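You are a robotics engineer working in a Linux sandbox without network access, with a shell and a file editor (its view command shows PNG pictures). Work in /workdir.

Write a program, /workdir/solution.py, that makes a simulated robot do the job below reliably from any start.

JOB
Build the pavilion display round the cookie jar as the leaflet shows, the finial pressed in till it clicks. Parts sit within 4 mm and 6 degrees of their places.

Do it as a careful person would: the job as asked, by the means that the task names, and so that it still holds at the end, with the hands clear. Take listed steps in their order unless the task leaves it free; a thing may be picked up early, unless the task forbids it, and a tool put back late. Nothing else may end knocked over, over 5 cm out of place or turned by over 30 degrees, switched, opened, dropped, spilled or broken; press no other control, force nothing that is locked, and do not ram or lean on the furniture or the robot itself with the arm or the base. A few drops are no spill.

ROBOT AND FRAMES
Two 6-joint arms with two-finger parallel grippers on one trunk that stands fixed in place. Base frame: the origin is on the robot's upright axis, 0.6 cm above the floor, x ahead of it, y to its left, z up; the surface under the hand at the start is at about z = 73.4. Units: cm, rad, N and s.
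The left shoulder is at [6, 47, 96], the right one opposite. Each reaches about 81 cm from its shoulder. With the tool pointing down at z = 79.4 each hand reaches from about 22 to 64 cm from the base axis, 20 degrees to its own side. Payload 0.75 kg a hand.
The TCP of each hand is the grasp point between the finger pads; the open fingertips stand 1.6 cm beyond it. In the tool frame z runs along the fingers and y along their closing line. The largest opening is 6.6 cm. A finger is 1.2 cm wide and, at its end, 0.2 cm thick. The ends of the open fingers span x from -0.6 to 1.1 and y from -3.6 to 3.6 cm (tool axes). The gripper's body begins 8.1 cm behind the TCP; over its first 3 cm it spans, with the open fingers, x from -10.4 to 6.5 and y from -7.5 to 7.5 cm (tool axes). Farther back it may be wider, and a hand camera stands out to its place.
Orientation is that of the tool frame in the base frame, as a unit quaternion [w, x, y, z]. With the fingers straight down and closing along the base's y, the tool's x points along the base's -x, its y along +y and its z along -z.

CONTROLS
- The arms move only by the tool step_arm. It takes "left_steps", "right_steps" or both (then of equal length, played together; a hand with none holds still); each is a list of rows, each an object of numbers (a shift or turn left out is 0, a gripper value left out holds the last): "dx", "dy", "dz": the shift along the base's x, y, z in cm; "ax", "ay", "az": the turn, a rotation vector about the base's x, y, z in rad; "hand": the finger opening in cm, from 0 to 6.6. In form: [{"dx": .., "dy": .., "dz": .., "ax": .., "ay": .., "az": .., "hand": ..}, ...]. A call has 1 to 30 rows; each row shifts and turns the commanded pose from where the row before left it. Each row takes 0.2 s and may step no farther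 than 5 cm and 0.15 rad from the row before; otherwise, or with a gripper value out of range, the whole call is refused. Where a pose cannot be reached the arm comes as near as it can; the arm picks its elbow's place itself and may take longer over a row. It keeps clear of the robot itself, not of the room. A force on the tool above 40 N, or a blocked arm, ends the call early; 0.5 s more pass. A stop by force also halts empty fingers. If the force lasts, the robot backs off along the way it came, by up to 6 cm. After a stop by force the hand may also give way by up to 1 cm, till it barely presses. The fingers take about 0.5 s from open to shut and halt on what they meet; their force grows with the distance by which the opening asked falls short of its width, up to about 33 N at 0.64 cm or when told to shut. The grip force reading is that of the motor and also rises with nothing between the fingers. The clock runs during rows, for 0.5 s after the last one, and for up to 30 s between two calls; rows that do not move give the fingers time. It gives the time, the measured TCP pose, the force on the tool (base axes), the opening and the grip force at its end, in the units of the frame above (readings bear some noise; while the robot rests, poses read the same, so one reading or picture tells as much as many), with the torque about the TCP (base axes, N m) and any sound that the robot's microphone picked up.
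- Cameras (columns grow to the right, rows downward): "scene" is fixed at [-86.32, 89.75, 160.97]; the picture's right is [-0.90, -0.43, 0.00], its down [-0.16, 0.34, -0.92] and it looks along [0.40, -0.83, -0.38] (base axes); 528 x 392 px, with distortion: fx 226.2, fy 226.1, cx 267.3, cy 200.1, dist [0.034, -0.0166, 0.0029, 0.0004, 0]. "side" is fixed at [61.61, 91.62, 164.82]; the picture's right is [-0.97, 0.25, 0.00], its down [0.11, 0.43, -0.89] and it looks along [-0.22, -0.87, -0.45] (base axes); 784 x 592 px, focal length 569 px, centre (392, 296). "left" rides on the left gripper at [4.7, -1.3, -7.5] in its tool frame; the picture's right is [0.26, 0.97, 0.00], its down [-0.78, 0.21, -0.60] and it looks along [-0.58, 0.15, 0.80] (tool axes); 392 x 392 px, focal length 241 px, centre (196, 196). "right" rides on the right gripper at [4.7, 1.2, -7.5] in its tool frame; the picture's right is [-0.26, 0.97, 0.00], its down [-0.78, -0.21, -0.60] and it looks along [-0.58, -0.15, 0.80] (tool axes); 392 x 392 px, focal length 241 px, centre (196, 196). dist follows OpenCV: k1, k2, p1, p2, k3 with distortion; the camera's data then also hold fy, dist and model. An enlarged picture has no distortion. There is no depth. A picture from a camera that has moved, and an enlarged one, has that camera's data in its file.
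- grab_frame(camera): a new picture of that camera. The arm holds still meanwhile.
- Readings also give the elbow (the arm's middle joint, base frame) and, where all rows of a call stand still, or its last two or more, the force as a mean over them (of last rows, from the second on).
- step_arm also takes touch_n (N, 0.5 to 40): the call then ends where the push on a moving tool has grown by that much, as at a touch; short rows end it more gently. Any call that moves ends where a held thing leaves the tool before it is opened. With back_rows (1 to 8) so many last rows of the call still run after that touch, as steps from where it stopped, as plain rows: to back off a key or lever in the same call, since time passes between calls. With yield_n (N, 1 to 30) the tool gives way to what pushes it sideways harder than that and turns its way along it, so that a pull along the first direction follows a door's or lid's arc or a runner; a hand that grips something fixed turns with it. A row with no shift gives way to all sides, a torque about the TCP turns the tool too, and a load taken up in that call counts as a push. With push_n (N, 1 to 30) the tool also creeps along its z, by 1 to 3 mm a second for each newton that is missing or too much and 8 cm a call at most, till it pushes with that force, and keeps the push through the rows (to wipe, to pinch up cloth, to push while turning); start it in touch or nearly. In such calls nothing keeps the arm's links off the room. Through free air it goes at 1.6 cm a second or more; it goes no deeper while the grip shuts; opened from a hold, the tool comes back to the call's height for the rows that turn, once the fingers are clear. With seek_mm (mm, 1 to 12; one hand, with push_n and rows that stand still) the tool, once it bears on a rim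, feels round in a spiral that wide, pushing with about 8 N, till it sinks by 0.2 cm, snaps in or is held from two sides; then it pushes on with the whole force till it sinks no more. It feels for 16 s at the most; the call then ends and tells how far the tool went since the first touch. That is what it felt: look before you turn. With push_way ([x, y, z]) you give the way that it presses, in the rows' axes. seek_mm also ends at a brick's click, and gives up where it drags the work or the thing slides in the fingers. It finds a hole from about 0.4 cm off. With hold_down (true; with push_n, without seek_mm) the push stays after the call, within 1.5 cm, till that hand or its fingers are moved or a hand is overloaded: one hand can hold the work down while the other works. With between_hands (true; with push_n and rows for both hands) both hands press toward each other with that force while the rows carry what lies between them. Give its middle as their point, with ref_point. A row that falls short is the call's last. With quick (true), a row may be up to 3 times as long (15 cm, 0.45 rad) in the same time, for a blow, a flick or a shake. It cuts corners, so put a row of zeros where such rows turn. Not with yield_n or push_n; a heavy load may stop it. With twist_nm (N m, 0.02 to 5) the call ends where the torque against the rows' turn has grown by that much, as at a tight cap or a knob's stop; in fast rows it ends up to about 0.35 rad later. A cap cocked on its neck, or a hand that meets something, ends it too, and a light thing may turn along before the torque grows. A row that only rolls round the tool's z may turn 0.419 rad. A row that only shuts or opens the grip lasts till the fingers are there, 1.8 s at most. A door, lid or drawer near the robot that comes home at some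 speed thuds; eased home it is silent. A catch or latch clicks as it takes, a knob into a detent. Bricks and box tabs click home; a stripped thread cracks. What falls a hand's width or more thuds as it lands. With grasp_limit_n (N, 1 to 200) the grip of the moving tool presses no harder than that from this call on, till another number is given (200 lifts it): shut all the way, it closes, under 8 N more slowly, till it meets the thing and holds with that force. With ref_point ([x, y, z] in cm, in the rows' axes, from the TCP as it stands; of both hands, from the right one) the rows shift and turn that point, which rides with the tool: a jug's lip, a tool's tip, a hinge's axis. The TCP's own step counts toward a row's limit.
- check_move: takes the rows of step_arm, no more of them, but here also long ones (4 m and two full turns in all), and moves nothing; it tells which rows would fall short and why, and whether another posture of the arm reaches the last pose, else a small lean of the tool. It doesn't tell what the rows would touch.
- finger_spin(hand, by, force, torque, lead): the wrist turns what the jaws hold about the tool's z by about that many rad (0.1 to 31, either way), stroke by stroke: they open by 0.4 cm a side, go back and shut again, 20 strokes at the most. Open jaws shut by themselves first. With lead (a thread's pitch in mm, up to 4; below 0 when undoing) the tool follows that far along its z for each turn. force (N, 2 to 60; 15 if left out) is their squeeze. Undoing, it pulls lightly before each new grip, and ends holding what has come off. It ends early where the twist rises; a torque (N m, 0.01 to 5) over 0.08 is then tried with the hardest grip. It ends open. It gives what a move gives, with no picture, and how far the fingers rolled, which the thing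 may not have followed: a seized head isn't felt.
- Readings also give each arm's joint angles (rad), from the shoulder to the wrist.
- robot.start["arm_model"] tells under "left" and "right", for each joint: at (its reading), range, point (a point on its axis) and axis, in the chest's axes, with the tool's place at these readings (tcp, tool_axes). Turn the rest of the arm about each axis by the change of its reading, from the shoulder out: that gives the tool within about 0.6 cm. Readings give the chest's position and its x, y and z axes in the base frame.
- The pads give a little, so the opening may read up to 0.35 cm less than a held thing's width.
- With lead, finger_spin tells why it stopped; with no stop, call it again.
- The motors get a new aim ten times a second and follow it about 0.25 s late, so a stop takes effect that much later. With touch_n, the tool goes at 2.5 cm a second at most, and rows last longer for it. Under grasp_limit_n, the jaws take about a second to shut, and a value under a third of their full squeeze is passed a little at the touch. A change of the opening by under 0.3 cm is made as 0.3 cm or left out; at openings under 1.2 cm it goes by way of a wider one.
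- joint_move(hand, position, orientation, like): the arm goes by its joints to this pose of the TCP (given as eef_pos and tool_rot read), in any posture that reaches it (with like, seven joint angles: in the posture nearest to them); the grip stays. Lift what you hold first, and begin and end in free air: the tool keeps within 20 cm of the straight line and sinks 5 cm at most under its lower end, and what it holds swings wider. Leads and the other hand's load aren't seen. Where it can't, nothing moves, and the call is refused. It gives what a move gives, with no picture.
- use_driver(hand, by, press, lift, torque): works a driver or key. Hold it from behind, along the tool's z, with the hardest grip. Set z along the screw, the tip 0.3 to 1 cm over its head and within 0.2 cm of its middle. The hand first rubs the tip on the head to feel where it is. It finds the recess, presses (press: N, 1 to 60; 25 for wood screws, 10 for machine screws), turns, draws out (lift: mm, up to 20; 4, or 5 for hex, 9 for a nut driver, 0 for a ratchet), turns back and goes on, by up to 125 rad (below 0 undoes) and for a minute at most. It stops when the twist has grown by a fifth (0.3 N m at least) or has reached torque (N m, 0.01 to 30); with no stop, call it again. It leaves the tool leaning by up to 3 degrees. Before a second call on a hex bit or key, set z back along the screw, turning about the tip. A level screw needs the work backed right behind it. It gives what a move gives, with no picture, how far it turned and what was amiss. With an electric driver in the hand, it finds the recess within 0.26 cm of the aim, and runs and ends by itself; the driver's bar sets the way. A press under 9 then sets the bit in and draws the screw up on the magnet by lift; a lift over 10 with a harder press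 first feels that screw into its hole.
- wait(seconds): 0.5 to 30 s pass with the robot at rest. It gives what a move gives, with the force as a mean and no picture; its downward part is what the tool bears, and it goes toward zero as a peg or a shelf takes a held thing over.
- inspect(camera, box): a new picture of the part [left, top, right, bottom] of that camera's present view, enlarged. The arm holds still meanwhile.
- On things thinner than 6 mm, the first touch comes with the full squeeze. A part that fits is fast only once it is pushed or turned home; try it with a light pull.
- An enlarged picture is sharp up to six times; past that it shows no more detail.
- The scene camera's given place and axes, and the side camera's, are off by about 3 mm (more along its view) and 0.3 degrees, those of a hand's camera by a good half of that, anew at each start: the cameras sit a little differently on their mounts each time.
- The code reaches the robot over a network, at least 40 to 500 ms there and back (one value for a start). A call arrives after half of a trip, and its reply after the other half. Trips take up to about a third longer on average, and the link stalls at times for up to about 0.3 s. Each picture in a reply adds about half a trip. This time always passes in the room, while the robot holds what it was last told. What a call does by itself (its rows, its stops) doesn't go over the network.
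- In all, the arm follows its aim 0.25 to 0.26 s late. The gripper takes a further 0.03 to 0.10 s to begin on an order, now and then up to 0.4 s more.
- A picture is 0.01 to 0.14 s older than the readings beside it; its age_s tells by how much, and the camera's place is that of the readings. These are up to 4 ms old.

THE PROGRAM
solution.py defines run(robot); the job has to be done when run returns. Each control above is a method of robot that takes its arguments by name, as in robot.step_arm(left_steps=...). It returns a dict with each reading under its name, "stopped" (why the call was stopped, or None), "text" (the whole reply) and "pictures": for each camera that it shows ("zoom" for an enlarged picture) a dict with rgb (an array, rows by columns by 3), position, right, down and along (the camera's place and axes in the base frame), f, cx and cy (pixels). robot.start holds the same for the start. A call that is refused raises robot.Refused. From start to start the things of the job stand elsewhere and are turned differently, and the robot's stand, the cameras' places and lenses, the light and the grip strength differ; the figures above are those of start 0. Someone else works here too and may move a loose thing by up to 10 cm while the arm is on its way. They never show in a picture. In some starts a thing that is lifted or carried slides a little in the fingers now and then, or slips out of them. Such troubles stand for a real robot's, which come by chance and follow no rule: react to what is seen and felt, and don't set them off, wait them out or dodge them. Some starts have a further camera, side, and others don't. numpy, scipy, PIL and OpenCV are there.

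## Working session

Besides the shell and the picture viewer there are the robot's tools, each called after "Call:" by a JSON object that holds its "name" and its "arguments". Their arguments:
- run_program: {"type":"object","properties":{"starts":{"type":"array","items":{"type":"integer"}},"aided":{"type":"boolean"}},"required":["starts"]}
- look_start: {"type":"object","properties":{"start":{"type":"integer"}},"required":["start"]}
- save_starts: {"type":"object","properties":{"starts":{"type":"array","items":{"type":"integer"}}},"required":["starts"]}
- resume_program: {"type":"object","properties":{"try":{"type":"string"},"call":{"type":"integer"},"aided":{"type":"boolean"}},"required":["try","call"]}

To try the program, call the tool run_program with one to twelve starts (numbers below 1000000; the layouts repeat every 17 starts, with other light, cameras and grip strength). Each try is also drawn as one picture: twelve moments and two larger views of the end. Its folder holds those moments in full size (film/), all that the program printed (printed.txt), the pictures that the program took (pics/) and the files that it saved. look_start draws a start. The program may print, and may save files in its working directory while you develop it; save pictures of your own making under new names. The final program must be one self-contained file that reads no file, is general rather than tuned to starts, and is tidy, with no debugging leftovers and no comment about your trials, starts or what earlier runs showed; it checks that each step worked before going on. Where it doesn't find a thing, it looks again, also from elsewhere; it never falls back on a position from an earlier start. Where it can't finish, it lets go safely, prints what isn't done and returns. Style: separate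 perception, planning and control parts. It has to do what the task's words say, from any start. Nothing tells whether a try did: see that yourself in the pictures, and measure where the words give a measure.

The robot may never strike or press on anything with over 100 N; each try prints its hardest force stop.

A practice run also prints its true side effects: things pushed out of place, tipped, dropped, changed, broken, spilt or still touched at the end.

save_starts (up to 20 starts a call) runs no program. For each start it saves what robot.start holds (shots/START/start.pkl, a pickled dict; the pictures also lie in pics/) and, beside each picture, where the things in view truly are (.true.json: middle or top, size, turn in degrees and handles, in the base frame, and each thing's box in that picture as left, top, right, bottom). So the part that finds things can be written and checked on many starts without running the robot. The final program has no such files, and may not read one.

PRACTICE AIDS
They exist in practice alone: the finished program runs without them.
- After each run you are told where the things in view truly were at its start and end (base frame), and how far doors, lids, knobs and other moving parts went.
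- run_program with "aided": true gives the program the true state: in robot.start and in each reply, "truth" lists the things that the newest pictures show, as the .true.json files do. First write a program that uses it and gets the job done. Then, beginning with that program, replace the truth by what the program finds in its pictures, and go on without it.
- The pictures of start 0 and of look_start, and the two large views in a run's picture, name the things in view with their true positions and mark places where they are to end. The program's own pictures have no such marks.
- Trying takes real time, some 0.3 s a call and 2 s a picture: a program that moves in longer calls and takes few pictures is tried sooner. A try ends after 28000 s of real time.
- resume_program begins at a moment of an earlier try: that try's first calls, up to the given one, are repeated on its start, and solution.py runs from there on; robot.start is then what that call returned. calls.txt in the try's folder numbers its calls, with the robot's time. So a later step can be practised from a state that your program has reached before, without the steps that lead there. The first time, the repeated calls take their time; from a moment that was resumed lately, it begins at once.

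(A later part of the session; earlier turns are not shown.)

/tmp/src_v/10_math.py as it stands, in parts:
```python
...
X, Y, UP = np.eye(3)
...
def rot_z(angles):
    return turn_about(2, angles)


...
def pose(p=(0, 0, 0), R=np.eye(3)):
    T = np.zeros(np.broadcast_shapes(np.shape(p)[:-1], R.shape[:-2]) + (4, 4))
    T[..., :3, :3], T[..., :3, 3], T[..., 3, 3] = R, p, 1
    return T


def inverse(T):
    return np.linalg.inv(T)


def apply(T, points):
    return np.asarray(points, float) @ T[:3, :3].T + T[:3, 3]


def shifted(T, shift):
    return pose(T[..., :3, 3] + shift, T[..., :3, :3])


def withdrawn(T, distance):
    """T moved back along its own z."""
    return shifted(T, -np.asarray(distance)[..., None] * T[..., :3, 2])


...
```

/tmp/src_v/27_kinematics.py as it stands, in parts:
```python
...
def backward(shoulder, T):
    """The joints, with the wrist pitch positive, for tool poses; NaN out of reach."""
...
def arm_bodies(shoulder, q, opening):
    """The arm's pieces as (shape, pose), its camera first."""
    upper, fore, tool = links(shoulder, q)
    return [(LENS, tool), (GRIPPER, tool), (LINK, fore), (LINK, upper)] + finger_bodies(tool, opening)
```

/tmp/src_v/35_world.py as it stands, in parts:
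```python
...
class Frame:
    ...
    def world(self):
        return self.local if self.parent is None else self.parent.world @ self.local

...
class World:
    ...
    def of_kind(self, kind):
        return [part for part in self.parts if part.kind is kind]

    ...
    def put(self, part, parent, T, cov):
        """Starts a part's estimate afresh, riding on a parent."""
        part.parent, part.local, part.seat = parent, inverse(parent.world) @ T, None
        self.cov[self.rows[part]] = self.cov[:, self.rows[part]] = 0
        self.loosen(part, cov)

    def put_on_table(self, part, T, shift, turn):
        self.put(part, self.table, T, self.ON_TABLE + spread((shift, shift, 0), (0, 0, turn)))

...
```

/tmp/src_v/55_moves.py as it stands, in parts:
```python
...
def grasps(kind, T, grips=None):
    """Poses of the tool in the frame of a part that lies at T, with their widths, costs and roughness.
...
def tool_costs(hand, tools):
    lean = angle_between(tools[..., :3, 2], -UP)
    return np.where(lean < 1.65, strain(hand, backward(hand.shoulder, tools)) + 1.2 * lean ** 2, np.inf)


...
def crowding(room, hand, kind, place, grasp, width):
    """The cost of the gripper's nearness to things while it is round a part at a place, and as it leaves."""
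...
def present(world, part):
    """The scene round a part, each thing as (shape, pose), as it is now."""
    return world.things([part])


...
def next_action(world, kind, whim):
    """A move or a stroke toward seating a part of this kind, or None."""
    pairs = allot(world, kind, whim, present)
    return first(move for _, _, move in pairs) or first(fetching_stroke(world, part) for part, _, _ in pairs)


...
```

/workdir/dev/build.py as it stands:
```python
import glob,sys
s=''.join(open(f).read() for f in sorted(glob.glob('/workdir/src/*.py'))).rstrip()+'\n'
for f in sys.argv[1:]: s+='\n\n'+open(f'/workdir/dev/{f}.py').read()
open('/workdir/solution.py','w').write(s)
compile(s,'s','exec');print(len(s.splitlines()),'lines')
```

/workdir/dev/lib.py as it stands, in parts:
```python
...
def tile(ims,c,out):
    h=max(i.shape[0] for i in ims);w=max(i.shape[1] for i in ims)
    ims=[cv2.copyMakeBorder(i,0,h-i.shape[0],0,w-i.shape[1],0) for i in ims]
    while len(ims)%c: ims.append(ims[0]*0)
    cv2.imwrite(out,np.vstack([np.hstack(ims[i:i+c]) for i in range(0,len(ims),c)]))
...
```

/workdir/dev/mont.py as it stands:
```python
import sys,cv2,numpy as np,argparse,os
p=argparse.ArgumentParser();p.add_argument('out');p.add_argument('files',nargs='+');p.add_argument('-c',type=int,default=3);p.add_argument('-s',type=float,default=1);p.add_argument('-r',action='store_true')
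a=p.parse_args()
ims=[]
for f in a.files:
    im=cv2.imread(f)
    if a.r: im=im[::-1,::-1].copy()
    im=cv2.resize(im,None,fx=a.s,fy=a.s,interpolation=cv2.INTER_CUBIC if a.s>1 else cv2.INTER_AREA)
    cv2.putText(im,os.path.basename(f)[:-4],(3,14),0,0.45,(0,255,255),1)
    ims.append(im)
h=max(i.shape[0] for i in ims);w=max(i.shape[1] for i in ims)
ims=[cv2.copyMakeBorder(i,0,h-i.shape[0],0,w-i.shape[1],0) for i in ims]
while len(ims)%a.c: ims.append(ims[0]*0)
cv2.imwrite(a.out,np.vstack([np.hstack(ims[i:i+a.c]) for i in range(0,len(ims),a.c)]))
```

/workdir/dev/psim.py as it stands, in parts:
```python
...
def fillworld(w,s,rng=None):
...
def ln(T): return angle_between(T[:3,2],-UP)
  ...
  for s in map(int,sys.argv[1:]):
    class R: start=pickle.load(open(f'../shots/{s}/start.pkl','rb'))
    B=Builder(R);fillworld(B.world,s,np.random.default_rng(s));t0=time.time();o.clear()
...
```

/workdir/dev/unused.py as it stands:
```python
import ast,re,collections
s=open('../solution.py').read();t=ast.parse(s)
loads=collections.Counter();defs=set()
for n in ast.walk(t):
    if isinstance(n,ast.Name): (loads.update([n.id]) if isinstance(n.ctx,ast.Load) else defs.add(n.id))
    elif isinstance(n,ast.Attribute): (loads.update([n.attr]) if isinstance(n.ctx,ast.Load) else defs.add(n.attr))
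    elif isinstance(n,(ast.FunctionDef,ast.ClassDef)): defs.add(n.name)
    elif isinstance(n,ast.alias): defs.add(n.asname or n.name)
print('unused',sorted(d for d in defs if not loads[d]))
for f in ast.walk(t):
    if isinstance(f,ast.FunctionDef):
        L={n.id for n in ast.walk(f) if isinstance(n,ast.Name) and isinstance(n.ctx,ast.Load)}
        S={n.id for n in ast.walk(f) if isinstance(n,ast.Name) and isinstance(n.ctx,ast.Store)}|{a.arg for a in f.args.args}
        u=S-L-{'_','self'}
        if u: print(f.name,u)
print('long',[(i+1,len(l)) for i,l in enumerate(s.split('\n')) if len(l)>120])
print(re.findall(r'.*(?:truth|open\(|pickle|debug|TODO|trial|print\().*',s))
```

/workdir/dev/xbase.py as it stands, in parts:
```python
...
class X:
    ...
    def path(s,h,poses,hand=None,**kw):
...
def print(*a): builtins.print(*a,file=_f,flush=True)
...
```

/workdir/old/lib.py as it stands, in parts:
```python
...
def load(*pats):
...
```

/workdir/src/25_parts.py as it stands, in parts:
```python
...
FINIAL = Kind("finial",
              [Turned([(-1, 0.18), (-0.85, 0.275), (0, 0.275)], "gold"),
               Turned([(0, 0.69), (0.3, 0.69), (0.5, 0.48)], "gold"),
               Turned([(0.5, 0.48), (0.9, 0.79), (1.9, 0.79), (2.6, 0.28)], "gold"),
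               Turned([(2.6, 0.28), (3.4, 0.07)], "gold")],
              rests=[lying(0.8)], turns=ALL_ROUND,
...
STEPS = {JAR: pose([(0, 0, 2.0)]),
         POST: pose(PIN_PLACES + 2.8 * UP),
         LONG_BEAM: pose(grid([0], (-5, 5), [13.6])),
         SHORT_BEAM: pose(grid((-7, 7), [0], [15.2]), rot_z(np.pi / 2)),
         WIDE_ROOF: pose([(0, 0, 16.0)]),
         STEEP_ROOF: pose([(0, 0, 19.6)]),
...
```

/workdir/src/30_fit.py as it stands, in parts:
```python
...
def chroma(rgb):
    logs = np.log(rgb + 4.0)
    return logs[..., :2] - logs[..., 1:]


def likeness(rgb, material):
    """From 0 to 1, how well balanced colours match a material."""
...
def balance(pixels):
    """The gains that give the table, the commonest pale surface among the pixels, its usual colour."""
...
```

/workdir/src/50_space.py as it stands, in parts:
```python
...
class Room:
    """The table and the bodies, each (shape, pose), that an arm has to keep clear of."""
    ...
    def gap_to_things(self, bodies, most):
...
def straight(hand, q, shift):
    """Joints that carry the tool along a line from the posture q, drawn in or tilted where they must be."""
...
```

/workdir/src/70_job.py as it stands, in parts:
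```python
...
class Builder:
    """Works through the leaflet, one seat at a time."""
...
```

```bash
cd /workdir/dev; python build.py; python unused.py; python -m pyflakes ../solution.py 2>&1 | head; awk 'length>120' ../solution.py | wc -l; python - <<'E'
import os
for d in sorted(os.listdir('/workdir/runs')):
    if '_start' in d:
        s=int(d.split('start')[1])
        if s%17 in(0,5): print(d,s%17,open(f'/workdir/runs/{d}/printed.txt').read()[-110:].replace('\n',' | ') if os.path.exists(f'/workdir/runs/{d}/printed.txt') else '')
E
```

```text
2403 lines
unused ['_']
long []
['                print(f"The {load.kind.name} has slipped out of the fingers.")', '                print(f"Trying again, because {setback}.")', '        print("The pavilion is built, and the finial has clicked in.")', '        print(f"Stopped, because {setback}. Not done: {\', \'.join([*builder.undone(), \'the click\'])}.")']
python3.13: No module named pyflakes
0
003_start0 0  3.1, 74.5], 'size': [23.0, 6.0, 2.4], 'yaw': -89.0, 'tilt': 0, 'foot_top_z': [73.3, 75.7]}], 'pictures': {}} | 
004_start0 0 ] [ 44.59 -36.66  91.99] [ 5.322 -1.46  -0.63   1.919 23.511 35.312] [6.7, 1.9, 2.3] | 43.007805585861206 | taken | 
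005_start0 0 
006_start0 0 
007_start0 0 
010_start0 0 
010_start5 5 
012_start17 0 
012_start22 5 
017_start0 0 
017_start5 5 
018_start17 0 kie jar, post, post, post, post, long beam, long beam, short beam, short beam, wide roof, steep roof, finial. | 
018_start170000 0 Stopped, because the fingers met something on the way to the finial. Not in place: finial. | 
018_start22 5 kie jar, post, post, post, post, long beam, long beam, short beam, short beam, wide roof, steep roof, finial. | 
018_start39 5 The pavilion is built, and the finial has clicked in. | 
020_start170000 0 The pavilion is built, and the finial has clicked in. | 
022_start1020 0 
022_start1025 5 The pavilion is built, and the finial has clicked in. | 
023_start1025 5 The pavilion is built, and the finial has clicked in. | 
025_start345950 0 st, post, post, post, long beam, long beam, short beam, short beam, wide roof, steep roof, finial, the click. | 
027_start1025 5 The pavilion is built, and the finial has clicked in. | 
```

```bash
cd /workdir; cp solution.py old/final_029.py; grep -c 'pickle\|open(' solution.py; python -c "
import secrets;print([secrets.randbelow(1000000) for _ in range(12)])"
```

```text
0
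[300763, 548500, 876066, 860698, 10094, 868826, 250368, 741267, 517687, 13506, 833361, 767092]
```

Call:
{"name": "run_program", "arguments": {"starts": [300763,548500,876066,860698,10094,868826,250368,741267,517687,13506,833361,767092]}}

```text
start 300763: the program ran to its end; ended at 1268 s after 820 calls; force stops 0; side effects: none; picture: runs/029_start300763/film.png
truly, at the start (base frame, cm): pavilion plinth middle [44.0, -13.3, 74.6], turned 4.0 degrees; post middle [33.2, 25.9, 81.7], turned -82.0 degrees; post middle [33.9, 21.4, 81.7], turned -82.0 degrees; post middle [34.5, 17.0, 81.7], turned -82.0 degrees; post middle [35.2, 12.5, 81.7], turned -82.0 degrees; cookie jar middle [61.6, -14.0, 76.0], turned -99.0 degrees; long beam middle [59.2, 13.1, 74.0], turned 166.0 degrees; long beam middle [44.9, 30.9, 74.0], turned 135.0 degrees; short beam middle [56.2, 29.2, 74.0], turned -57.0 degrees; short beam middle [54.5, 3.9, 74.0], turned 23.0 degrees; wide roof middle [60.1, -40.9, 75.9], turned 108.0 degrees; steep roof middle [40.7, -39.4, 77.7], turned -103.0 degrees; finial middle [38.6, 16.5, 74.0], turned -87.0 degrees; post holder middle [34.5, 17.0, 74.4], turned -82.0 degrees
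truly, at the end (base frame, cm): pavilion plinth middle [44.0, -13.3, 74.6], turned 4.0 degrees; post middle [36.6, -7.6, 82.1], turned -43.0 degrees; post middle [37.3, -17.5, 82.1], turned 4.0 degrees; post middle [51.2, -16.6, 82.1], turned -146.0 degrees; post middle [50.6, -6.6, 82.1], turned -69.0 degrees; cookie jar middle [44.0, -12.1, 78.0], turned -131.0 degrees; long beam middle [44.3, -17.1, 86.8], turned -176.0 degrees; long beam middle [43.7, -7.1, 86.8], turned 3.0 degrees; wide roof middle [43.8, -12.1, 91.9], turned -177.0 degrees; steep roof middle [43.8, -12.1, 97.3], turned -177.0 degrees; finial middle [43.8, -12.1, 103.1], turned 130.0 degrees
The pavilion is built, and the finial has clicked in.

start 548500: the program ran to its end; ended at 1278 s after 756 calls; force stops 0; side effects: none; picture: runs/029_start548500/film.png
truly, at the start (base frame, cm): pavilion plinth middle [39.4, -12.2, 76.2], turned 2.0 degrees; post middle [39.2, 22.6, 83.4], turned -94.0 degrees; post middle [38.9, 18.1, 83.4], turned -94.0 degrees; post middle [38.6, 13.6, 83.4], turned -94.0 degrees; post middle [38.3, 9.1, 83.4], turned -94.0 degrees; cookie jar middle [36.9, -29.3, 77.7], turned -33.0 degrees; long beam middle [55.6, 11.7, 75.6], turned 67.0 degrees; long beam middle [55.1, 27.7, 75.6], turned -159.0 degrees; short beam middle [70.7, 16.4, 75.6], turned 148.0 degrees; short beam middle [58.7, -7.3, 75.6], turned 137.0 degrees; wide roof middle [53.8, -39.0, 77.5], turned 85.0 degrees; steep roof middle [35.9, -49.4, 79.4], turned 18.0 degrees; finial middle [59.4, -16.8, 75.6], turned 110.0 degrees; post holder middle [38.6, 13.6, 76.0], turned -94.0 degrees
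truly, at the end (base frame, cm): pavilion plinth middle [39.3, -12.2, 76.2], turned 2.0 degrees; post middle [32.4, -16.2, 83.8], turned 151.0 degrees; post middle [46.1, -5.9, 83.8], turned -58.0 degrees; post middle [32.1, -6.2, 83.8], turned -103.0 degrees; post middle [46.4, -15.8, 83.8], turned -72.0 degrees; cookie jar middle [39.3, -11.0, 79.7], turned -19.0 degrees; long beam middle [39.5, -16.0, 88.4], turned 2.0 degrees; long beam middle [39.2, -6.0, 88.4], turned -178.0 degrees; short beam middle [32.3, -11.2, 90.0], turned 92.0 degrees; short beam middle [46.3, -10.8, 90.0], turned 92.0 degrees; wide roof middle [39.2, -11.1, 93.5], turned 1.0 degrees; steep roof middle [39.3, -11.1, 99.0], turned 2.0 degrees; finial middle [39.3, -11.1, 104.7], turned 120.0 degrees
The pavilion is built, and the finial has clicked in.

start 876066: the program ran to its end; ended at 1067 s after 724 calls; force stops 0; side effects: none; picture: runs/029_start876066/film.png
truly, at the start (base frame, cm): pavilion plinth middle [45.4, -19.9, 76.2], turned 77.0 degrees; post middle [40.2, 23.6, 83.3], turned -100.0 degrees; post middle [39.4, 19.2, 83.3], turned -100.0 degrees; post middle [38.6, 14.7, 83.3], turned -100.0 degrees; post middle [37.8, 10.3, 83.3], turned -100.0 degrees; cookie jar middle [59.6, -27.5, 77.6], turned -161.0 degrees; long beam middle [51.4, 14.9, 75.6], turned 92.0 degrees; long beam middle [70.5, -12.8, 75.6], turned 60.0 degrees; short beam middle [58.9, 4.3, 75.6], turned 98.0 degrees; short beam middle [66.1, 20.0, 75.6], turned 73.0 degrees; wide roof middle [46.3, -45.5, 77.5], turned 83.0 degrees; steep roof middle [28.6, -48.0, 79.3], turned 179.0 degrees; finial middle [30.1, -15.9, 75.6], turned 137.0 degrees; post holder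 middle [38.6, 14.7, 76.0], turned -100.0 degrees
truly, at the end (base frame, cm): pavilion plinth middle [45.4, -19.9, 76.2], turned 77.0 degrees; post middle [41.0, -11.7, 83.7], turned -72.0 degrees; post middle [37.8, -25.3, 83.7], turned 136.0 degrees; post middle [47.6, -27.5, 83.7], turned 168.0 degrees; post middle [50.7, -13.9, 83.7], turned -164.0 degrees; cookie jar middle [44.3, -19.5, 79.6], turned -148.0 degrees; long beam middle [49.2, -20.7, 88.4], turned 77.0 degrees; long beam middle [39.4, -18.4, 88.4], turned 77.0 degrees; short beam middle [42.7, -26.5, 90.0], turned -13.0 degrees; short beam middle [45.9, -12.7, 90.0], turned -13.0 degrees; wide roof middle [44.2, -19.6, 93.5], turned 77.0 degrees; steep roof middle [44.1, -19.6, 98.9], turned -103.0 degrees; finial middle [30.6, -24.2, 75.6], turned -147.0 degrees
Trying again, because the finial is not where it was.
Trying again, because no finial can be brought to its seat.
Trying again, because no finial can be brought to its seat.
Trying again, because no finial can be brought to its seat.
Trying again, because no finial can be brought to its seat.
Trying again, because no finial can be brought to its seat.
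Trying again, because no finial can be brought to its seat.
Stopped, because no finial can be brought to its seat. Not done: finial, the click.

start 860698: the program ran to its end; ended at 1093 s after 821 calls; force stops 0; side effects: none; picture: runs/029_start860698/film.png
truly, at the start (base frame, cm): pavilion plinth middle [45.4, -19.9, 76.1], turned 77.0 degrees; post middle [40.2, 23.6, 83.3], turned -100.0 degrees; post middle [39.4, 19.2, 83.3], turned -100.0 degrees; post middle [38.6, 14.7, 83.3], turned -100.0 degrees; post middle [37.8, 10.3, 83.3], turned -100.0 degrees; cookie jar middle [59.6, -27.5, 77.6], turned -161.0 degrees; long beam middle [51.4, 14.9, 75.5], turned 92.0 degrees; long beam middle [70.5, -12.8, 75.5], turned 60.0 degrees; short beam middle [58.9, 4.3, 75.5], turned 98.0 degrees; short beam middle [66.1, 20.0, 75.5], turned 73.0 degrees; wide roof middle [46.3, -45.5, 77.4], turned 83.0 degrees; steep roof middle [28.6, -48.0, 79.3], turned 179.0 degrees; finial middle [30.1, -15.9, 75.5], turned 137.0 degrees; post holder middle [38.6, 14.7, 75.9], turned -100.0 degrees
truly, at the end (base frame, cm): pavilion plinth middle [45.4, -19.9, 76.1], turned 77.0 degrees; post middle [41.0, -11.6, 83.7], turned -71.0 degrees; post middle [37.8, -25.3, 83.7], turned 152.0 degrees; post middle [47.6, -27.5, 83.7], turned 167.0 degrees; post middle [50.7, -13.9, 83.7], turned -165.0 degrees; cookie jar middle [44.4, -19.6, 79.6], turned -137.0 degrees; long beam middle [49.2, -20.7, 88.3], turned 77.0 degrees; long beam middle [39.5, -18.4, 88.3], turned 77.0 degrees; short beam middle [42.8, -26.4, 89.9], turned -13.0 degrees; short beam middle [45.9, -12.7, 89.9], turned -13.0 degrees; wide roof middle [44.2, -19.6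, 93.4], turned 77.0 degrees; steep roof middle [44.2, -19.7, 98.9], turned -103.0 degrees; finial middle [44.2, -19.7, 104.6], turned -95.0 degrees
Trying again, because the finial is not where it was.
The pavilion is built, and the finial has clicked in.

start 10094: the program ran to its end; ended at 1010 s after 737 calls; force stops 0; side effects: none; picture: runs/029_start10094/film.png
truly, at the start (base frame, cm): pavilion plinth middle [35.4, -21.1, 76.0], turned 83.0 degrees; post middle [33.9, 13.9, 83.1], turned -77.0 degrees; post middle [34.9, 9.5, 83.1], turned -77.0 degrees; post middle [36.0, 5.2, 83.1], turned -77.0 degrees; post middle [37.0, 0.8, 83.1], turned -77.0 degrees; cookie jar middle [52.3, -35.4, 77.4], turned -141.0 degrees; long beam middle [49.6, -20.8, 75.4], turned -83.0 degrees; long beam middle [61.2, -3.6, 75.4], turned -103.0 degrees; short beam middle [45.8, 21.8, 75.4], turned -27.0 degrees; short beam middle [51.4, 5.7, 75.4], turned -95.0 degrees; wide roof middle [44.4, -56.3, 77.3], turned -99.0 degrees; steep roof middle [26.5, -59.1, 79.1], turned 162.0 degrees; finial middle [60.3, -21.8, 75.4], turned -24.0 degrees; post holder middle [36.0, 5.2, 75.8], turned -77.0 degrees; pavilion leaflet middle [70.5, -49.4, 87.9], turned -91.0 degrees
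truly, at the end (base frame, cm): pavilion plinth middle [35.4, -21.1, 76.0], turned 83.0 degrees; post middle [28.4, -27.4, 83.5], turned -157.0 degrees; post middle [38.4, -28.5, 83.5], turned -156.0 degrees; post middle [30.1, -13.4, 83.5], turned -51.0 degrees; cookie jar middle [34.2, -21.0, 79.4], turned -114.0 degrees; long beam middle [29.3, -20.4, 88.2], turned -97.0 degrees; short beam middle [35.1, -14.0, 89.8], turned 173.0 degrees; wide roof middle [34.1, -21.0, 93.3], turned 83.0 degrees; steep roof middle [34.1, -21.0, 98.7], turned -96.0 degrees; finial middle [34.1, -21.0, 104.5], turned -106.0 degrees
Trying again, because the long beam is not where it was.
Trying again, because the finial did not click.
The pavilion is built, and the finial has clicked in.

start 868826: the program ran to its end; ended at 1166 s after 811 calls; force stops 0; side effects: none; picture: runs/029_start868826/film.png
truly, at the start (base frame, cm): pavilion plinth middle [46.1, -2.7, 75.7], turned -178.0 degrees; post middle [27.3, 29.2, 82.8], turned -68.0 degrees; post middle [29.0, 25.0, 82.8], turned -68.0 degrees; post middle [30.6, 20.8, 82.8], turned -68.0 degrees; post middle [32.3, 16.6, 82.8], turned -68.0 degrees; cookie jar middle [37.9, -45.5, 77.1], turned 88.0 degrees; long beam middle [38.9, 26.2, 75.1], turned 93.0 degrees; long beam middle [45.6, 22.5, 75.1], turned -81.0 degrees; short beam middle [62.7, 9.9, 75.1], turned 65.0 degrees; short beam middle [65.1, 25.9, 75.1], turned 38.0 degrees; wide roof middle [55.0, -46.9, 77.0], turned 105.0 degrees; steep roof middle [44.3, -26.1, 78.8], turned 162.0 degrees; finial middle [41.4, 32.8, 75.1], turned -55.0 degrees; post holder middle [30.6, 20.8, 75.5], turned -68.0 degrees
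truly, at the end (base frame, cm): pavilion plinth middle [46.1, -2.7, 75.7], turned -178.0 degrees; post middle [52.9, 1.4, 83.2], turned 2.0 degrees; post middle [39.3, -9.2, 83.2], turned -27.0 degrees; post middle [38.9, 0.8, 83.2], turned -57.0 degrees; post middle [53.4, -8.6, 83.2], turned -72.0 degrees; cookie jar middle [46.1, -3.9, 79.1], turned 59.0 degrees; long beam middle [46.0, 1.1, 87.9], turned 2.0 degrees; long beam middle [46.4, -8.9, 87.9], turned -178.0 degrees; short beam middle [53.2, -3.6, 89.5], turned 92.0 degrees; short beam middle [39.2, -4.2, 89.5], turned -88.0 degrees; wide roof middle [46.1, -4.0, 93.0], turned -178.0 degrees; steep roof middle [46.2, -3.9, 98.4], turned 2.0 degrees; finial middle [46.2, -3.9, 104.2], turned -38.0 degrees; post holder middle [30.5, 21.0, 75.5], turned -68.0 degrees
Trying again, because the short beam is not where it was.
The pavilion is built, and the finial has clicked in.

start 250368: the program ran to its end; ended at 1217 s after 902 calls; force stops 0; side effects: none; picture: runs/029_start250368/film.png
truly, at the start (base frame, cm): pavilion plinth middle [55.8, -15.6, 75.9], turned 85.0 degrees; post middle [30.6, 16.4, 83.1], turned -90.0 degrees; post middle [30.6, 11.9, 83.1], turned -90.0 degrees; post middle [30.6, 7.4, 83.1], turned -90.0 degrees; post middle [30.6, 2.9, 83.1], turned -90.0 degrees; cookie jar middle [39.2, -40.4, 77.4], turned -137.0 degrees; long beam middle [34.3, 31.0, 75.3], turned -1.0 degrees; long beam middle [52.6, 14.2, 75.3], turned 107.0 degrees; short beam middle [44.5, 4.6, 75.3], turned 72.0 degrees; short beam middle [68.9, 15.9, 75.3], turned -71.0 degrees; wide roof middle [55.1, -45.0, 77.2], turned 95.0 degrees; steep roof middle [39.4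, -26.3, 79.1], turned -80.0 degrees; finial middle [39.9, 20.1, 75.3], turned -62.0 degrees; post holder middle [30.6, 7.4, 75.7], turned -90.0 degrees
truly, at the end (base frame, cm): pavilion plinth middle [55.8, -15.6, 75.9], turned 85.0 degrees; post middle [49.0, -22.0, 83.5], turned -94.0 degrees; post middle [59.0, -22.8, 83.5], turned -141.0 degrees; post middle [60.2, -8.9, 83.5], turned -139.0 degrees; post middle [50.2, -8.1, 83.5], turned -107.0 degrees; cookie jar middle [54.6, -15.4, 79.4], turned -40.0 degrees; long beam middle [49.6, -15.1, 88.1], turned -95.0 degrees; long beam middle [59.6, -15.9, 88.1], turned 85.0 degrees; short beam middle [55.1, -8.5, 89.7], turned -5.0 degrees; short beam middle [54.0, -22.5, 89.7], turned 175.0 degrees; wide roof middle [54.6, -15.5, 93.2], turned 86.0 degrees; steep roof middle [54.5, -15.5, 98.7], turned -94.0 degrees; finial middle [54.5, -15.5, 104.4], turned -102.0 degrees
Trying again, because the long beam is not where it was.
The pavilion is built, and the finial has clicked in.

start 741267: the program ran to its end; ended at 1244 s after 824 calls; force stops 0; side effects: none; picture: runs/029_start741267/film.png
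truly, at the start (base frame, cm): pavilion plinth middle [44.0, -13.3, 74.6], turned 4.0 degrees; post middle [33.2, 25.9, 81.8], turned -82.0 degrees; post middle [33.9, 21.4, 81.8], turned -82.0 degrees; post middle [34.5, 17.0, 81.8], turned -82.0 degrees; post middle [35.2, 12.5, 81.8], turned -82.0 degrees; cookie jar middle [61.6, -14.0, 76.1], turned -99.0 degrees; long beam middle [59.2, 13.1, 74.0], turned 166.0 degrees; long beam middle [44.9, 30.9, 74.0], turned 135.0 degrees; short beam middle [56.2, 29.2, 74.0], turned -57.0 degrees; short beam middle [54.5, 3.9, 74.0], turned 23.0 degrees; wide roof middle [60.1, -40.9, 75.9], turned 108.0 degrees; steep roof middle [40.7, -39.4, 77.8], turned -103.0 degrees; finial middle [38.6, 16.4, 74.0], turned -87.0 degrees; post holder middle [34.5, 17.0, 74.4], turned -82.0 degrees
truly, at the end (base frame, cm): pavilion plinth middle [44.0, -13.3, 74.6], turned 4.0 degrees; post middle [36.6, -7.6, 82.2], turned -44.0 degrees; post middle [37.2, -17.6, 82.1], turned 4.0 degrees; post middle [51.2, -16.7, 82.2], turned -146.0 degrees; post middle [50.6, -6.6, 82.2], turned -71.0 degrees; cookie jar middle [43.9, -12.0, 78.1], turned -127.0 degrees; long beam middle [44.3, -17.1, 86.8], turned -176.0 degrees; long beam middle [43.7, -7.1, 86.8], turned 4.0 degrees; short beam middle [36.9, -12.6, 88.4], turned -86.0 degrees; short beam middle [50.9, -11.6, 88.4], turned 93.0 degrees; wide roof middle [43.8, -12.1, 91.9], turned -176.0 degrees; steep roof middle [43.8, -12.0, 97.3], turned -176.0 degrees; finial middle [43.8, -12.0, 103.1], turned 146.0 degrees
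The pavilion is built, and the finial has clicked in.

start 517687: the program ran to its end; ended at 861 s after 565 calls; force stops 0; side effects: none; picture: runs/029_start517687/film.png
truly, at the start (base frame, cm): pavilion plinth middle [50.3, -6.2, 76.3], turned -91.0 degrees; post middle [39.0, 28.4, 83.4], turned -95.0 degrees; post middle [38.7, 24.0, 83.4], turned -95.0 degrees; post middle [38.3, 19.5, 83.4], turned -95.0 degrees; post middle [37.9, 15.0, 83.4], turned -95.0 degrees; cookie jar middle [50.5, -24.2, 77.7], turned 38.0 degrees; long beam middle [36.4, -8.9, 75.7], turned 83.0 degrees; long beam middle [60.3, 11.8, 75.7], turned -29.0 degrees; short beam middle [67.9, -11.4, 75.7], turned -65.0 degrees; short beam middle [59.4, 26.5, 75.7], turned -108.0 degrees; wide roof middle [55.8, -50.2, 77.6], turned -47.0 degrees; steep roof middle [35.0, -39.2, 79.4], turned -115.0 degrees; finial middle [31.4, -11.5, 75.7], turned -71.0 degrees; post holder middle [38.3, 19.5, 76.1], turned -95.0 degrees
truly, at the end (base frame, cm): pavilion plinth middle [50.3, -6.2, 76.3], turned -91.0 degrees; post middle [46.7, 0.9, 83.8], turned -61.0 degrees; post middle [46.4, -13.1, 83.8], turned 28.0 degrees; post middle [56.7, 0.6, 83.8], turned 118.0 degrees; post middle [56.3, -13.4, 83.8], turned -167.0 degrees; cookie jar middle [51.6, -6.2, 79.7], turned 26.0 degrees; long beam middle [56.5, -6.4, 88.5], turned 89.0 degrees; long beam middle [36.6, 3.3, 77.2], turned -96.0 degrees; short beam middle [61.3, -14.3, 75.7], turned -81.0 degrees; short beam middle [59.4, 26.5, 75.7], turned -108.0 degrees; wide roof middle [55.8, -50.2, 77.6], turned -47.0 degrees; steep roof middle [35.0, -39.2, 79.4], turned -115.0 degrees; finial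 middle [31.4, -11.5, 75.7], turned -71.0 degrees
Trying again, because the long beam could not be set down where it should go.
Trying again, because the long beam is not where it was.
Trying again, because the long beam is not where it was.
Trying again, because the long beam is not where it was.
Trying again, because the long beam is not where it was.
Trying again, because the long beam is not where it was.
Stopped, because the long beam is not where it was. Not done: long beam, short beam, short beam, wide roof, steep roof, finial, the click.

start 13506: the program ran to its end; ended at 1327 s after 853 calls; force stops 0; side effects: none; picture: runs/029_start13506/film.png
truly, at the start (base frame, cm): pavilion plinth middle [51.6, -10.4, 74.4], turned 83.0 degrees; post middle [30.3, 31.1, 81.6], turned -85.0 degrees; post middle [30.7, 26.6, 81.6], turned -85.0 degrees; post middle [31.0, 22.1, 81.6], turned -85.0 degrees; post middle [31.4, 17.6, 81.6], turned -85.0 degrees; cookie jar middle [36.0, -24.7, 75.9], turned 65.0 degrees; long beam middle [49.1, 5.1, 73.8], turned -175.0 degrees; long beam middle [45.0, 17.9, 73.8], turned -104.0 degrees; short beam middle [40.9, 37.0, 73.8], turned 44.0 degrees; short beam middle [68.1, 17.4, 73.8], turned 27.0 degrees; wide roof middle [54.6, -37.9, 75.7], turned -74.0 degrees; steep roof middle [37.8, -36.1, 77.6], turned 98.0 degrees; post holder middle [31.0, 22.1, 74.2], turned -85.0 degrees
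truly, at the end (base frame, cm): pavilion plinth middle [51.6, -10.3, 74.4], turned 83.0 degrees; post middle [46.4, -2.6, 82.0], turned -39.0 degrees; post middle [44.6, -16.5, 82.0], turned 39.0 degrees; post middle [54.5, -17.7, 82.0], turned 157.0 degrees; post middle [56.3, -3.9, 82.0], turned -98.0 degrees; cookie jar middle [50.5, -10.1, 77.9], turned 122.0 degrees; long beam middle [55.5, -10.8, 86.6], turned -98.0 degrees; long beam middle [45.4, -9.6, 86.6], turned -97.0 degrees; short beam middle [49.5, -17.0, 88.2], turned 173.0 degrees; short beam middle [51.4, -3.2, 88.2], turned -7.0 degrees; wide roof middle [50.4, -10.2, 91.7], turned 83.0 degrees; steep roof middle [50.4, -10.2, 97.2], turned -97.0 degrees; finial middle [50.4, -10.2, 102.9], turned -105.0 degrees; post holder middle [31.0, 22.1, 74.2], turned -85.0 degrees
The pavilion is built, and the finial has clicked in.

start 833361: the program ran to its end; ended at 1222 s after 777 calls; force stops 0; side effects: none; picture: runs/029_start833361/film.png
truly, at the start (base frame, cm): pavilion plinth middle [55.0, -40.0, 76.1], turned -6.0 degrees; post middle [38.4, 12.0, 83.2], turned -105.0 degrees; post middle [37.2, 7.7, 83.2], turned -105.0 degrees; post middle [36.0, 3.3, 83.2], turned -105.0 degrees; post middle [34.9, -1.0, 83.2], turned -105.0 degrees; cookie jar middle [44.3, -23.4, 77.5], turned -134.0 degrees; long beam middle [57.8, 8.4, 75.5], turned -29.0 degrees; long beam middle [68.7, -17.1, 75.5], turned 106.0 degrees; short beam middle [55.4, -15.3, 75.5], turned 87.0 degrees; short beam middle [44.5, 11.8, 75.5], turned -94.0 degrees; wide roof middle [44.0, -68.3, 77.4], turned 86.0 degrees; steep roof middle [33.7, -46.4, 79.2], turned -83.0 degrees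; finial middle [32.1, -32.6, 75.5], turned -62.0 degrees; post holder middle [36.0, 3.3, 75.9], turned -105.0 degrees; pavilion leaflet middle [79.0, -55.9, 87.9], turned -94.0 degrees
truly, at the end (base frame, cm): pavilion plinth middle [55.0, -40.0, 76.1], turned -6.0 degrees; post middle [47.6, -42.9, 83.6], turned -112.0 degrees; post middle [48.8, -33.0, 83.6], turned 171.0 degrees; post middle [61.6, -44.5, 83.6], turned -159.0 degrees; post middle [62.7, -34.6, 83.6], turned -161.0 degrees; cookie jar middle [55.2, -38.7, 79.5], turned -167.0 degrees; long beam middle [55.8, -33.8, 88.3], turned 174.0 degrees; long beam middle [54.7, -43.7, 88.3], turned -6.0 degrees; short beam middle [62.1, -39.5, 89.9], turned 84.0 degrees; short beam middle [48.3, -38.0, 89.9], turned -97.0 degrees; wide roof middle [55.1, -38.9, 93.4], turned 174.0 degrees; steep roof middle [55.1, -38.8, 98.8], turned -6.0 degrees; finial middle [55.1, -38.8, 104.6], turned 159.0 degrees
The pavilion is built, and the finial has clicked in.

start 767092: the program ran to its end; ended at 906 s after 683 calls; force stops 0; side effects: none; picture: runs/029_start767092/film.png
truly, at the start (base frame, cm): pavilion plinth middle [35.9, -26.2, 76.0], turned -1.0 degrees; post middle [29.7, 7.1, 83.2], turned -91.0 degrees; post middle [29.6, 2.6, 83.2], turned -91.0 degrees; post middle [29.6, -1.9, 83.2], turned -91.0 degrees; post middle [29.5, -6.4, 83.2], turned -91.0 degrees; cookie jar middle [30.0, -47.4, 77.5], turned -59.0 degrees; long beam middle [63.6, -23.4, 75.4], turned -45.0 degrees; long beam middle [66.8, -5.1, 75.4], turned 74.0 degrees; short beam middle [51.2, -9.2, 75.4], turned -138.0 degrees; short beam middle [51.1, 4.2, 75.4], turned 7.0 degrees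; wide roof middle [51.8, -57.6, 77.3], turned 54.0 degrees; steep roof middle [29.7, -62.7, 79.2], turned 153.0 degrees; finial middle [52.1, -33.4, 75.4], turned 107.0 degrees; post holder middle [29.6, -1.9, 75.8], turned -91.0 degrees
truly, at the end (base frame, cm): pavilion plinth middle [36.0, -26.2, 76.0], turned -1.0 degrees; post middle [28.9, -29.9, 83.6], turned -60.0 degrees; post middle [29.0, -19.9, 83.6], turned -105.0 degrees; post middle [43.1, -20.1, 83.6], turned -137.0 degrees; post middle [42.9, -30.1, 83.6], turned -120.0 degrees; cookie jar middle [36.0, -24.9, 79.5], turned -33.0 degrees; long beam middle [35.9, -30.0, 88.2], turned 179.0 degrees; long beam middle [36.0, -20.0, 88.2], turned 180.0 degrees; short beam middle [43.0, -25.1, 89.8], turned -91.0 degrees; short beam middle [29.0, -24.9, 89.8], turned -91.0 degrees; wide roof middle [35.9, -25.1, 93.3], turned -1.0 degrees; steep roof middle [35.9, -25.1, 98.8], turned 179.0 degrees; finial middle [35.9, -25.1, 104.5], turned -164.0 degrees
Trying again, because the steep roof is not where it was.
The pavilion is built, and the finial has clicked in.
```

```bash
cd /workdir; cmp solution.py old/final_029.py; ls runs/029_start517687/pics | grep png | tr '\n' ' ' | cut -c1-3500; echo; grep -c . runs/029_start517687/calls.txt; python -c "print(517687%17,876066%17)"
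```

```text
000_left.png 000_right.png 000_scene.png 000_side.png 010_right.png 011_zoom.png 012_zoom.png 013_zoom.png 015_zoom.png 016_zoom.png 017_zoom.png 018_zoom.png 021_right.png 022_zoom.png 024_right.png 027_right.png 028_zoom.png 031_right.png 032_zoom.png 033_zoom.png 035_right.png 036_zoom.png 039_right.png 040_zoom.png 042_zoom.png 046_left.png 047_zoom.png 048_zoom.png 050_left.png 051_zoom.png 054_left.png 055_zoom.png 058_left.png 059_zoom.png 062_left.png 063_zoom.png 064_zoom.png 066_left.png 067_zoom.png 071_right.png 076_right.png 087_right.png 091_left.png 093_right.png 094_zoom.png 097_right.png 098_zoom.png 103_right.png 104_zoom.png 117_right.png 118_zoom.png 123_right.png 140_right.png 141_zoom.png 146_left.png 149_left.png 167_left.png 174_right.png 176_left.png 177_zoom.png 180_left.png 181_zoom.png 185_left.png 186_zoom.png 201_left.png 202_zoom.png 207_left.png 210_left.png 226_left.png 230_right.png 235_left.png 236_zoom.png 239_left.png 240_zoom.png 244_left.png 245_zoom.png 263_left.png 264_zoom.png 268_right.png 272_right.png 288_right.png 294_left.png 299_right.png 300_zoom.png 303_right.png 304_zoom.png 308_right.png 309_zoom.png 324_right.png 325_zoom.png 331_left.png 334_left.png 350_left.png 357_right.png 358_zoom.png 363_left.png 364_zoom.png 367_left.png 368_zoom.png 378_left.png 379_zoom.png 398_left.png 399_zoom.png 404_left.png 406_left.png 408_left.png 410_left.png 412_left.png 414_left.png 416_left.png 418_left.png 421_left.png 424_right.png 426_right.png 429_left.png 431_left.png 435_right.png 437_right.png 439_right.png 441_right.png 443_right.png 445_right.png 447_right.png 449_right.png 452_right.png 455_right.png 459_right.png 468_right.png 473_left.png 475_right.png 476_zoom.png 479_right.png 480_zoom.png 484_right.png 485_zoom.png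 502_right.png 503_zoom.png 508_left.png 513_left.png 525_left.png 528_left.png 538_left.png 540_left.png 549_left.png 550_left.png 559_left.png 560_zoom.png 563_right.png 567_left.png 568_zoom.png 571_right.png 574_left.png 575_zoom.png 579_right.png 583_left.png 584_zoom.png 585_zoom.png 587_left.png 588_zoom.png 591_right.png 594_left.png 595_zoom.png 596_zoom.png 598_left.png 599_zoom.png 602_right.png 606_left.png 607_zoom.png 608_zoom.png 610_left.png 611_zoom.png 612_zoom.png 615_right.png 

565
3 5
```

View /workdir/runs/029_start517687/film.png

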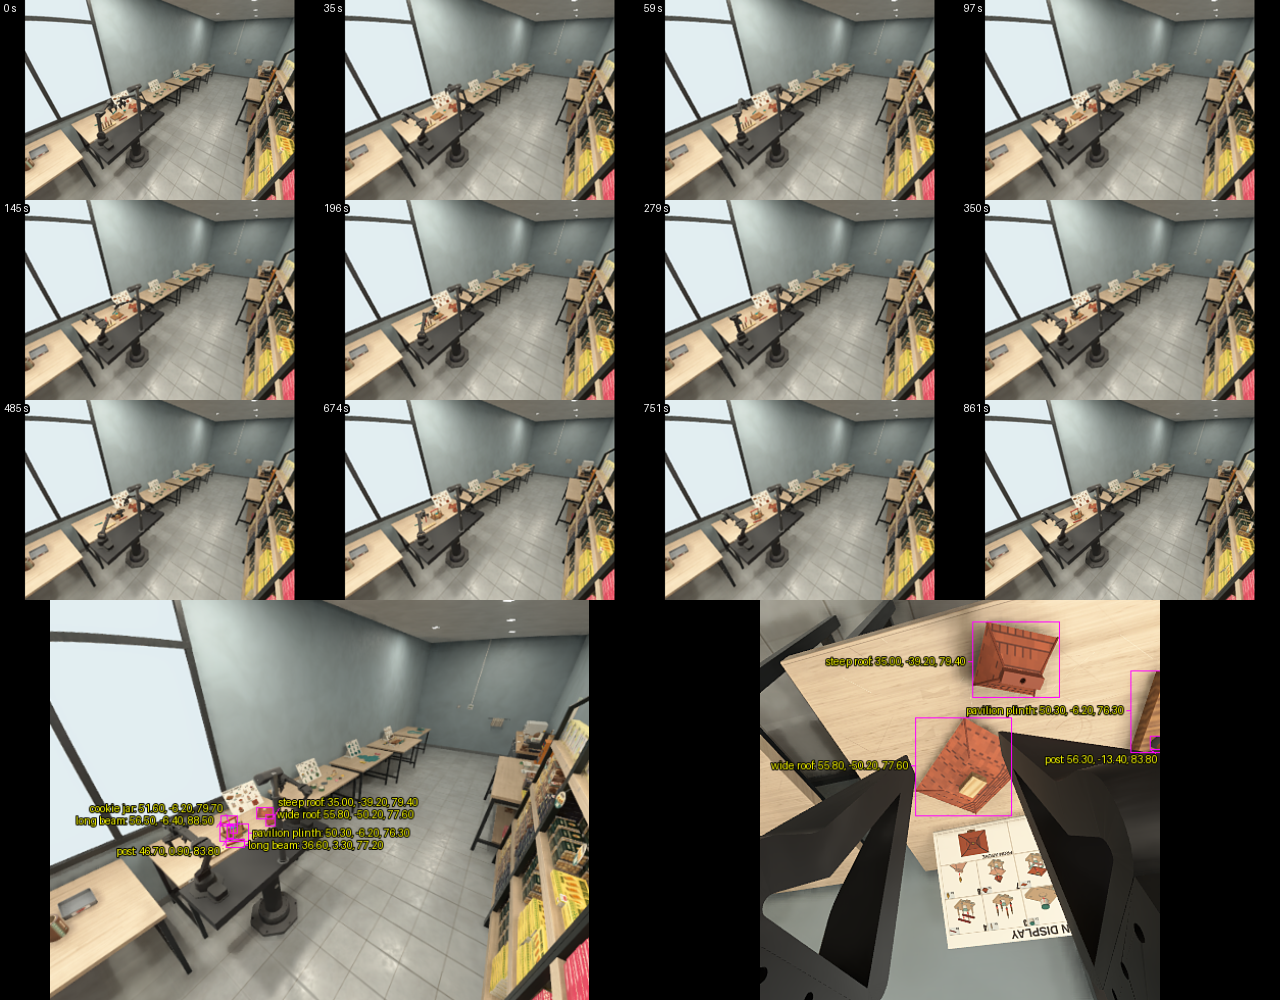

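```bash
cd /workdir/runs/029_start517687/pics; python /workdir/dev/mont.py /tmp/m.png 404_left.png 406_left.png 410_left.png 412_left.png 508_left.png 525_left.png 528_left.png 538_left.png 540_left.png 549_left.png 550_left.png 559_left.png 560_zoom.png 563_right.png 568_zoom.png 571_right.png -c 4 -s 0.8; sed -n '470,530p' ../calls.txt | awk '{printf "%s:%s ",$1,substr($4,1,4)}'
```

```text
470:step 471:step 472:step 473:step 474:step 475:step 476:step 477:grab 478:step 479:step 480:grab 481:step 482:step 483:step 484:step 485:step 486:step 487:step 488:step 489:grab 490:step 491:grab 492:step 493:step 494:step 495:step 496:step 497:step 498:step 499:step 500:grab 501:grab 502:step 503:step 504:step 505:step 506:step 507:step 508:step 509:step 510:grab 511:insp 512:step 513:step 514:grab 515:step 516:step 517:grab 518:insp 519:step 520:step 521:grab 522:step 523:step 524:grab 525:insp 526:step 527:join 528:step 529:grab 530:step 
```

View /tmp/m.png

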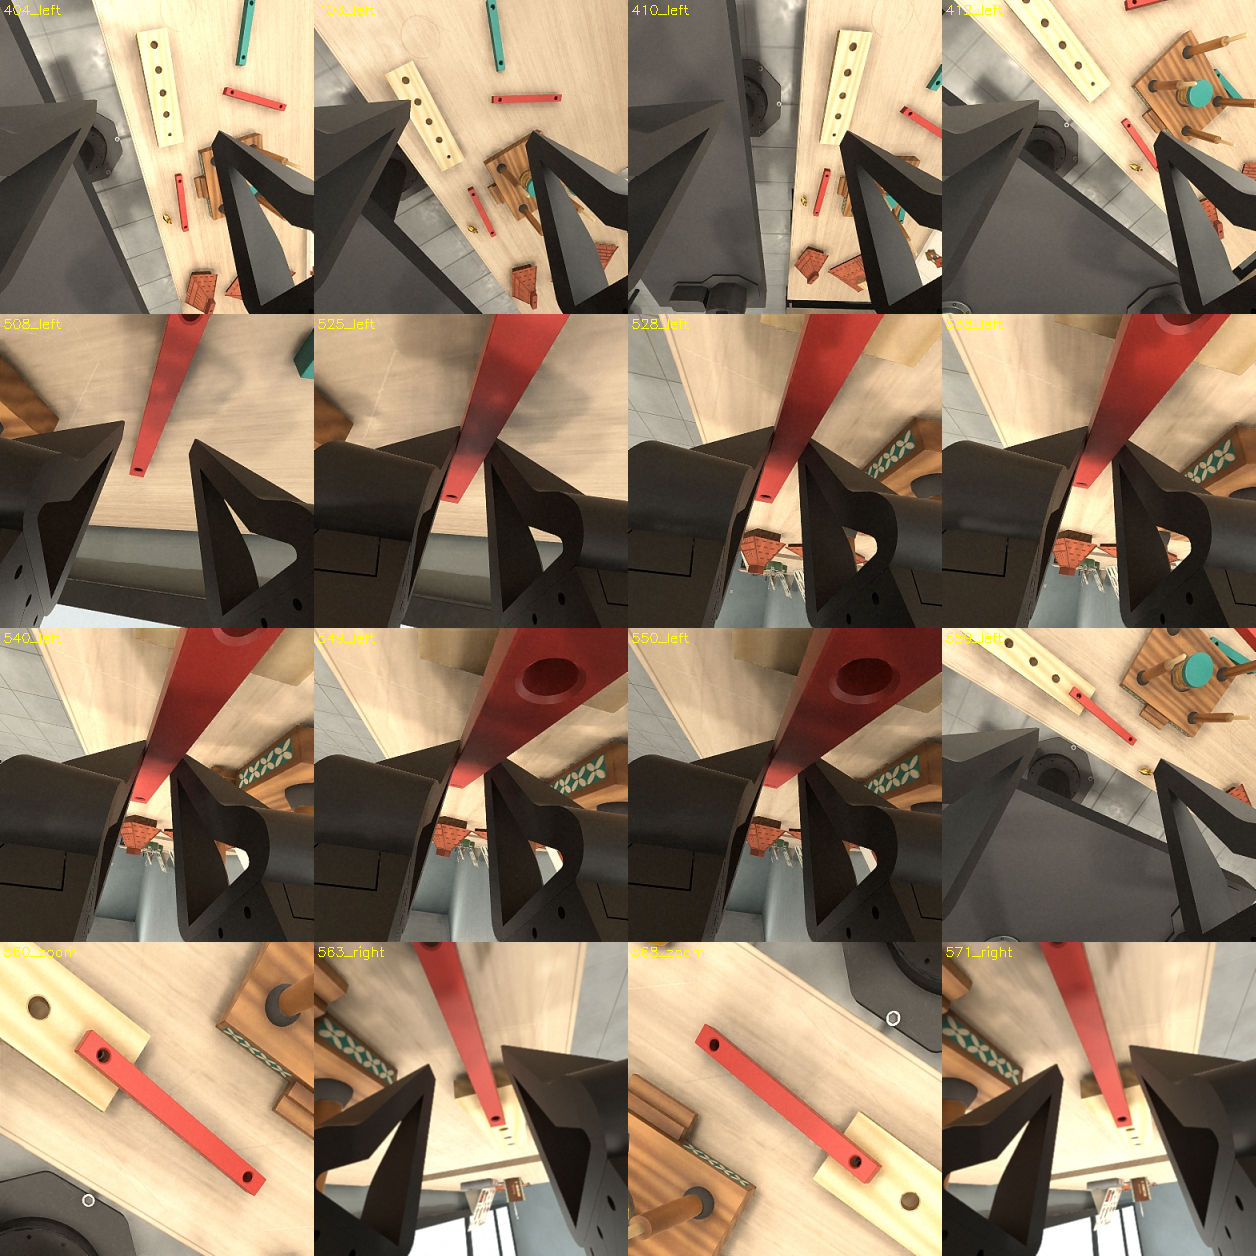

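```bash
cd /workdir/dev; python - <<'E'
from lib import *
D='/workdir/runs/029_start517687/pics/'
rd=lambda n:cv2.imread(D+n)[...,::-1]
g=balance(np.vstack([rd(f'{n:03d}_left.png')[::4,::4].reshape(-1,3) for n in(46,50,54,58,62,66)]));print(g)
im=rd('560_zoom.png').astype(float)
for nm,(x,y) in dict(holder=(20,40),holder2=(80,120),holder3=(130,190),holder4=(100,85),table=(200,60),table2=(60,220)).items():
    v=im[y-3:y+4,x-3:x+4].reshape(-1,3).mean(0);print(nm,v.round(),chroma(v*g),likeness(v*g,'pale').round(2),likeness(v*g,'table').round(2))
ims=[]
for n in('046_left.png','404_left.png','410_left.png','560_zoom.png'):
    im=rd(n);ims.append(im[...,::-1].copy())
for n in('046_left.png','404_left.png','410_left.png','560_zoom.png'):
    im=cv2.GaussianBlur((rd(n)*g).astype(np.float32),(0,0),.8);ims.append((np.dstack([likeness(im,'table')*.6,likeness(im,'pale'),(rd(n)[...,0]>248)*.7])*255).astype(np.uint8))
tile(ims,4,'/tmp/m.png')
E
cat > t37.py <<'E'
import psim,lib
from psim import *
s=5
class R: start=pickle.load(open(f'../shots/{s}/start.pkl','rb'))
B=Builder(R);w=B.world;fillworld(w,s,None)
for kind in list(STEPS)[:6]:
    for p,seat in zip(w.of_kind(kind),STEPS[kind]): w.put(p,w.plinth,w.plinth.world@seat,w.IN_SEAT);p.seat=seat
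p=w.of_kind(FINIAL)[0];T=pose(R=rot_z(np.radians(-147-137)))@p.world
w.put_on_table(p,shifted(T,((30.6,-24.2,0)-apply(T,p.kind.middle))*(1,1,0)),0,0);print(p.middle,w.plinth.middle,apply(inverse(w.plinth.world),p.middle))
G,W,C,Rg=grasps(FINIAL,p.world);room=Room(w.level,present(w,p))
for h in w.hands:
    c=tool_costs(h,p.world@G);k=np.flatnonzero(np.isfinite(c));print(h.name,len(G),len(k))
    out=[]
    for i in k:
        tool=p.world@G[i];op=min(W[i]+2.2,6.6);q=backward(h.shoulder,np.array([tool,withdrawn(tool,2.5),withdrawn(tool,5)]))
        if not np.isfinite(q).all(): continue
        ris=straight(h,q[2],12*UP)[::3];at,near,*away=(arm_bodies(h.shoulder,j,op) for j in[*q[:2],*ris])
        out.append((round(room.gap_to_things(at+near,3),2),round(room.gap_to_things(sum(away,[]),3),2),i,round(ln(tool),2),round(c[i],1),W[i],crowding(room,h,FINIAL,p.world,G[i],W[i]),[round(room.gap_to_things([b],3),1) for b in at]))
    for r in sorted(out)[::-1][:8]: print(*[np.array(x) for x in r])
print(next_action(w,FINIAL,0))
E
python t37.py
```

```text
[0.81  0.837 0.925]
holder [254. 254. 202.] [-0.029  0.127] 0.04 0.02
holder2 [254. 221. 156.] [0.104 0.24 ] 0.95 0.11
holder3 [254. 227. 171.] [0.077 0.184] 0.56 0.68
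holder4 [254. 231. 166.] [0.061 0.226] 0.71 0.11
table [253. 224. 181.] [0.088 0.113] 0.19 1.0
table2 [253. 225. 182.] [0.082 0.108] 0.16 1.0
[ 30.6 -24.2  75.6] [ 44.231 -19.63   76.2  ] [-7.519 12.253  0.8  ]
left 194 0
right 194 123
0.34 0.34 164 0.45 0.3 4.4 inf [1.5 0.3 3.  3.  0.6 3. ]
0.31 0.31 190 0.45 0.3 4.4 inf [1.7 0.3 3.  3.  0.4 3. ]
0.02 1.16 170 0.6 1.1 4.4 inf [1.9 0.  3.  3.  1.7 0.4]
-0.06 1.18 144 0.6 1.1 4.4 inf [ 1.9 -0.1  3.   3.   2.   0.6]
-0.21 -0.5 189 0.3 0.2 4.4 inf [1.3 0.8 3.  3.  0.5 3. ]
-0.25 -0.25 113 0.6 2.7 1.8 inf [ 1.6 -0.   3.   3.   3.   1.2]
-0.31 -1.07 136 0.15 1.4 1.8 inf [ 0.6 -0.3  2.8  3.   2.5  2.3]
-0.34 -0.63 163 0.3 0.2 4.4 inf [1.2 0.6 3.  3.  0.7 3. ]
None
```

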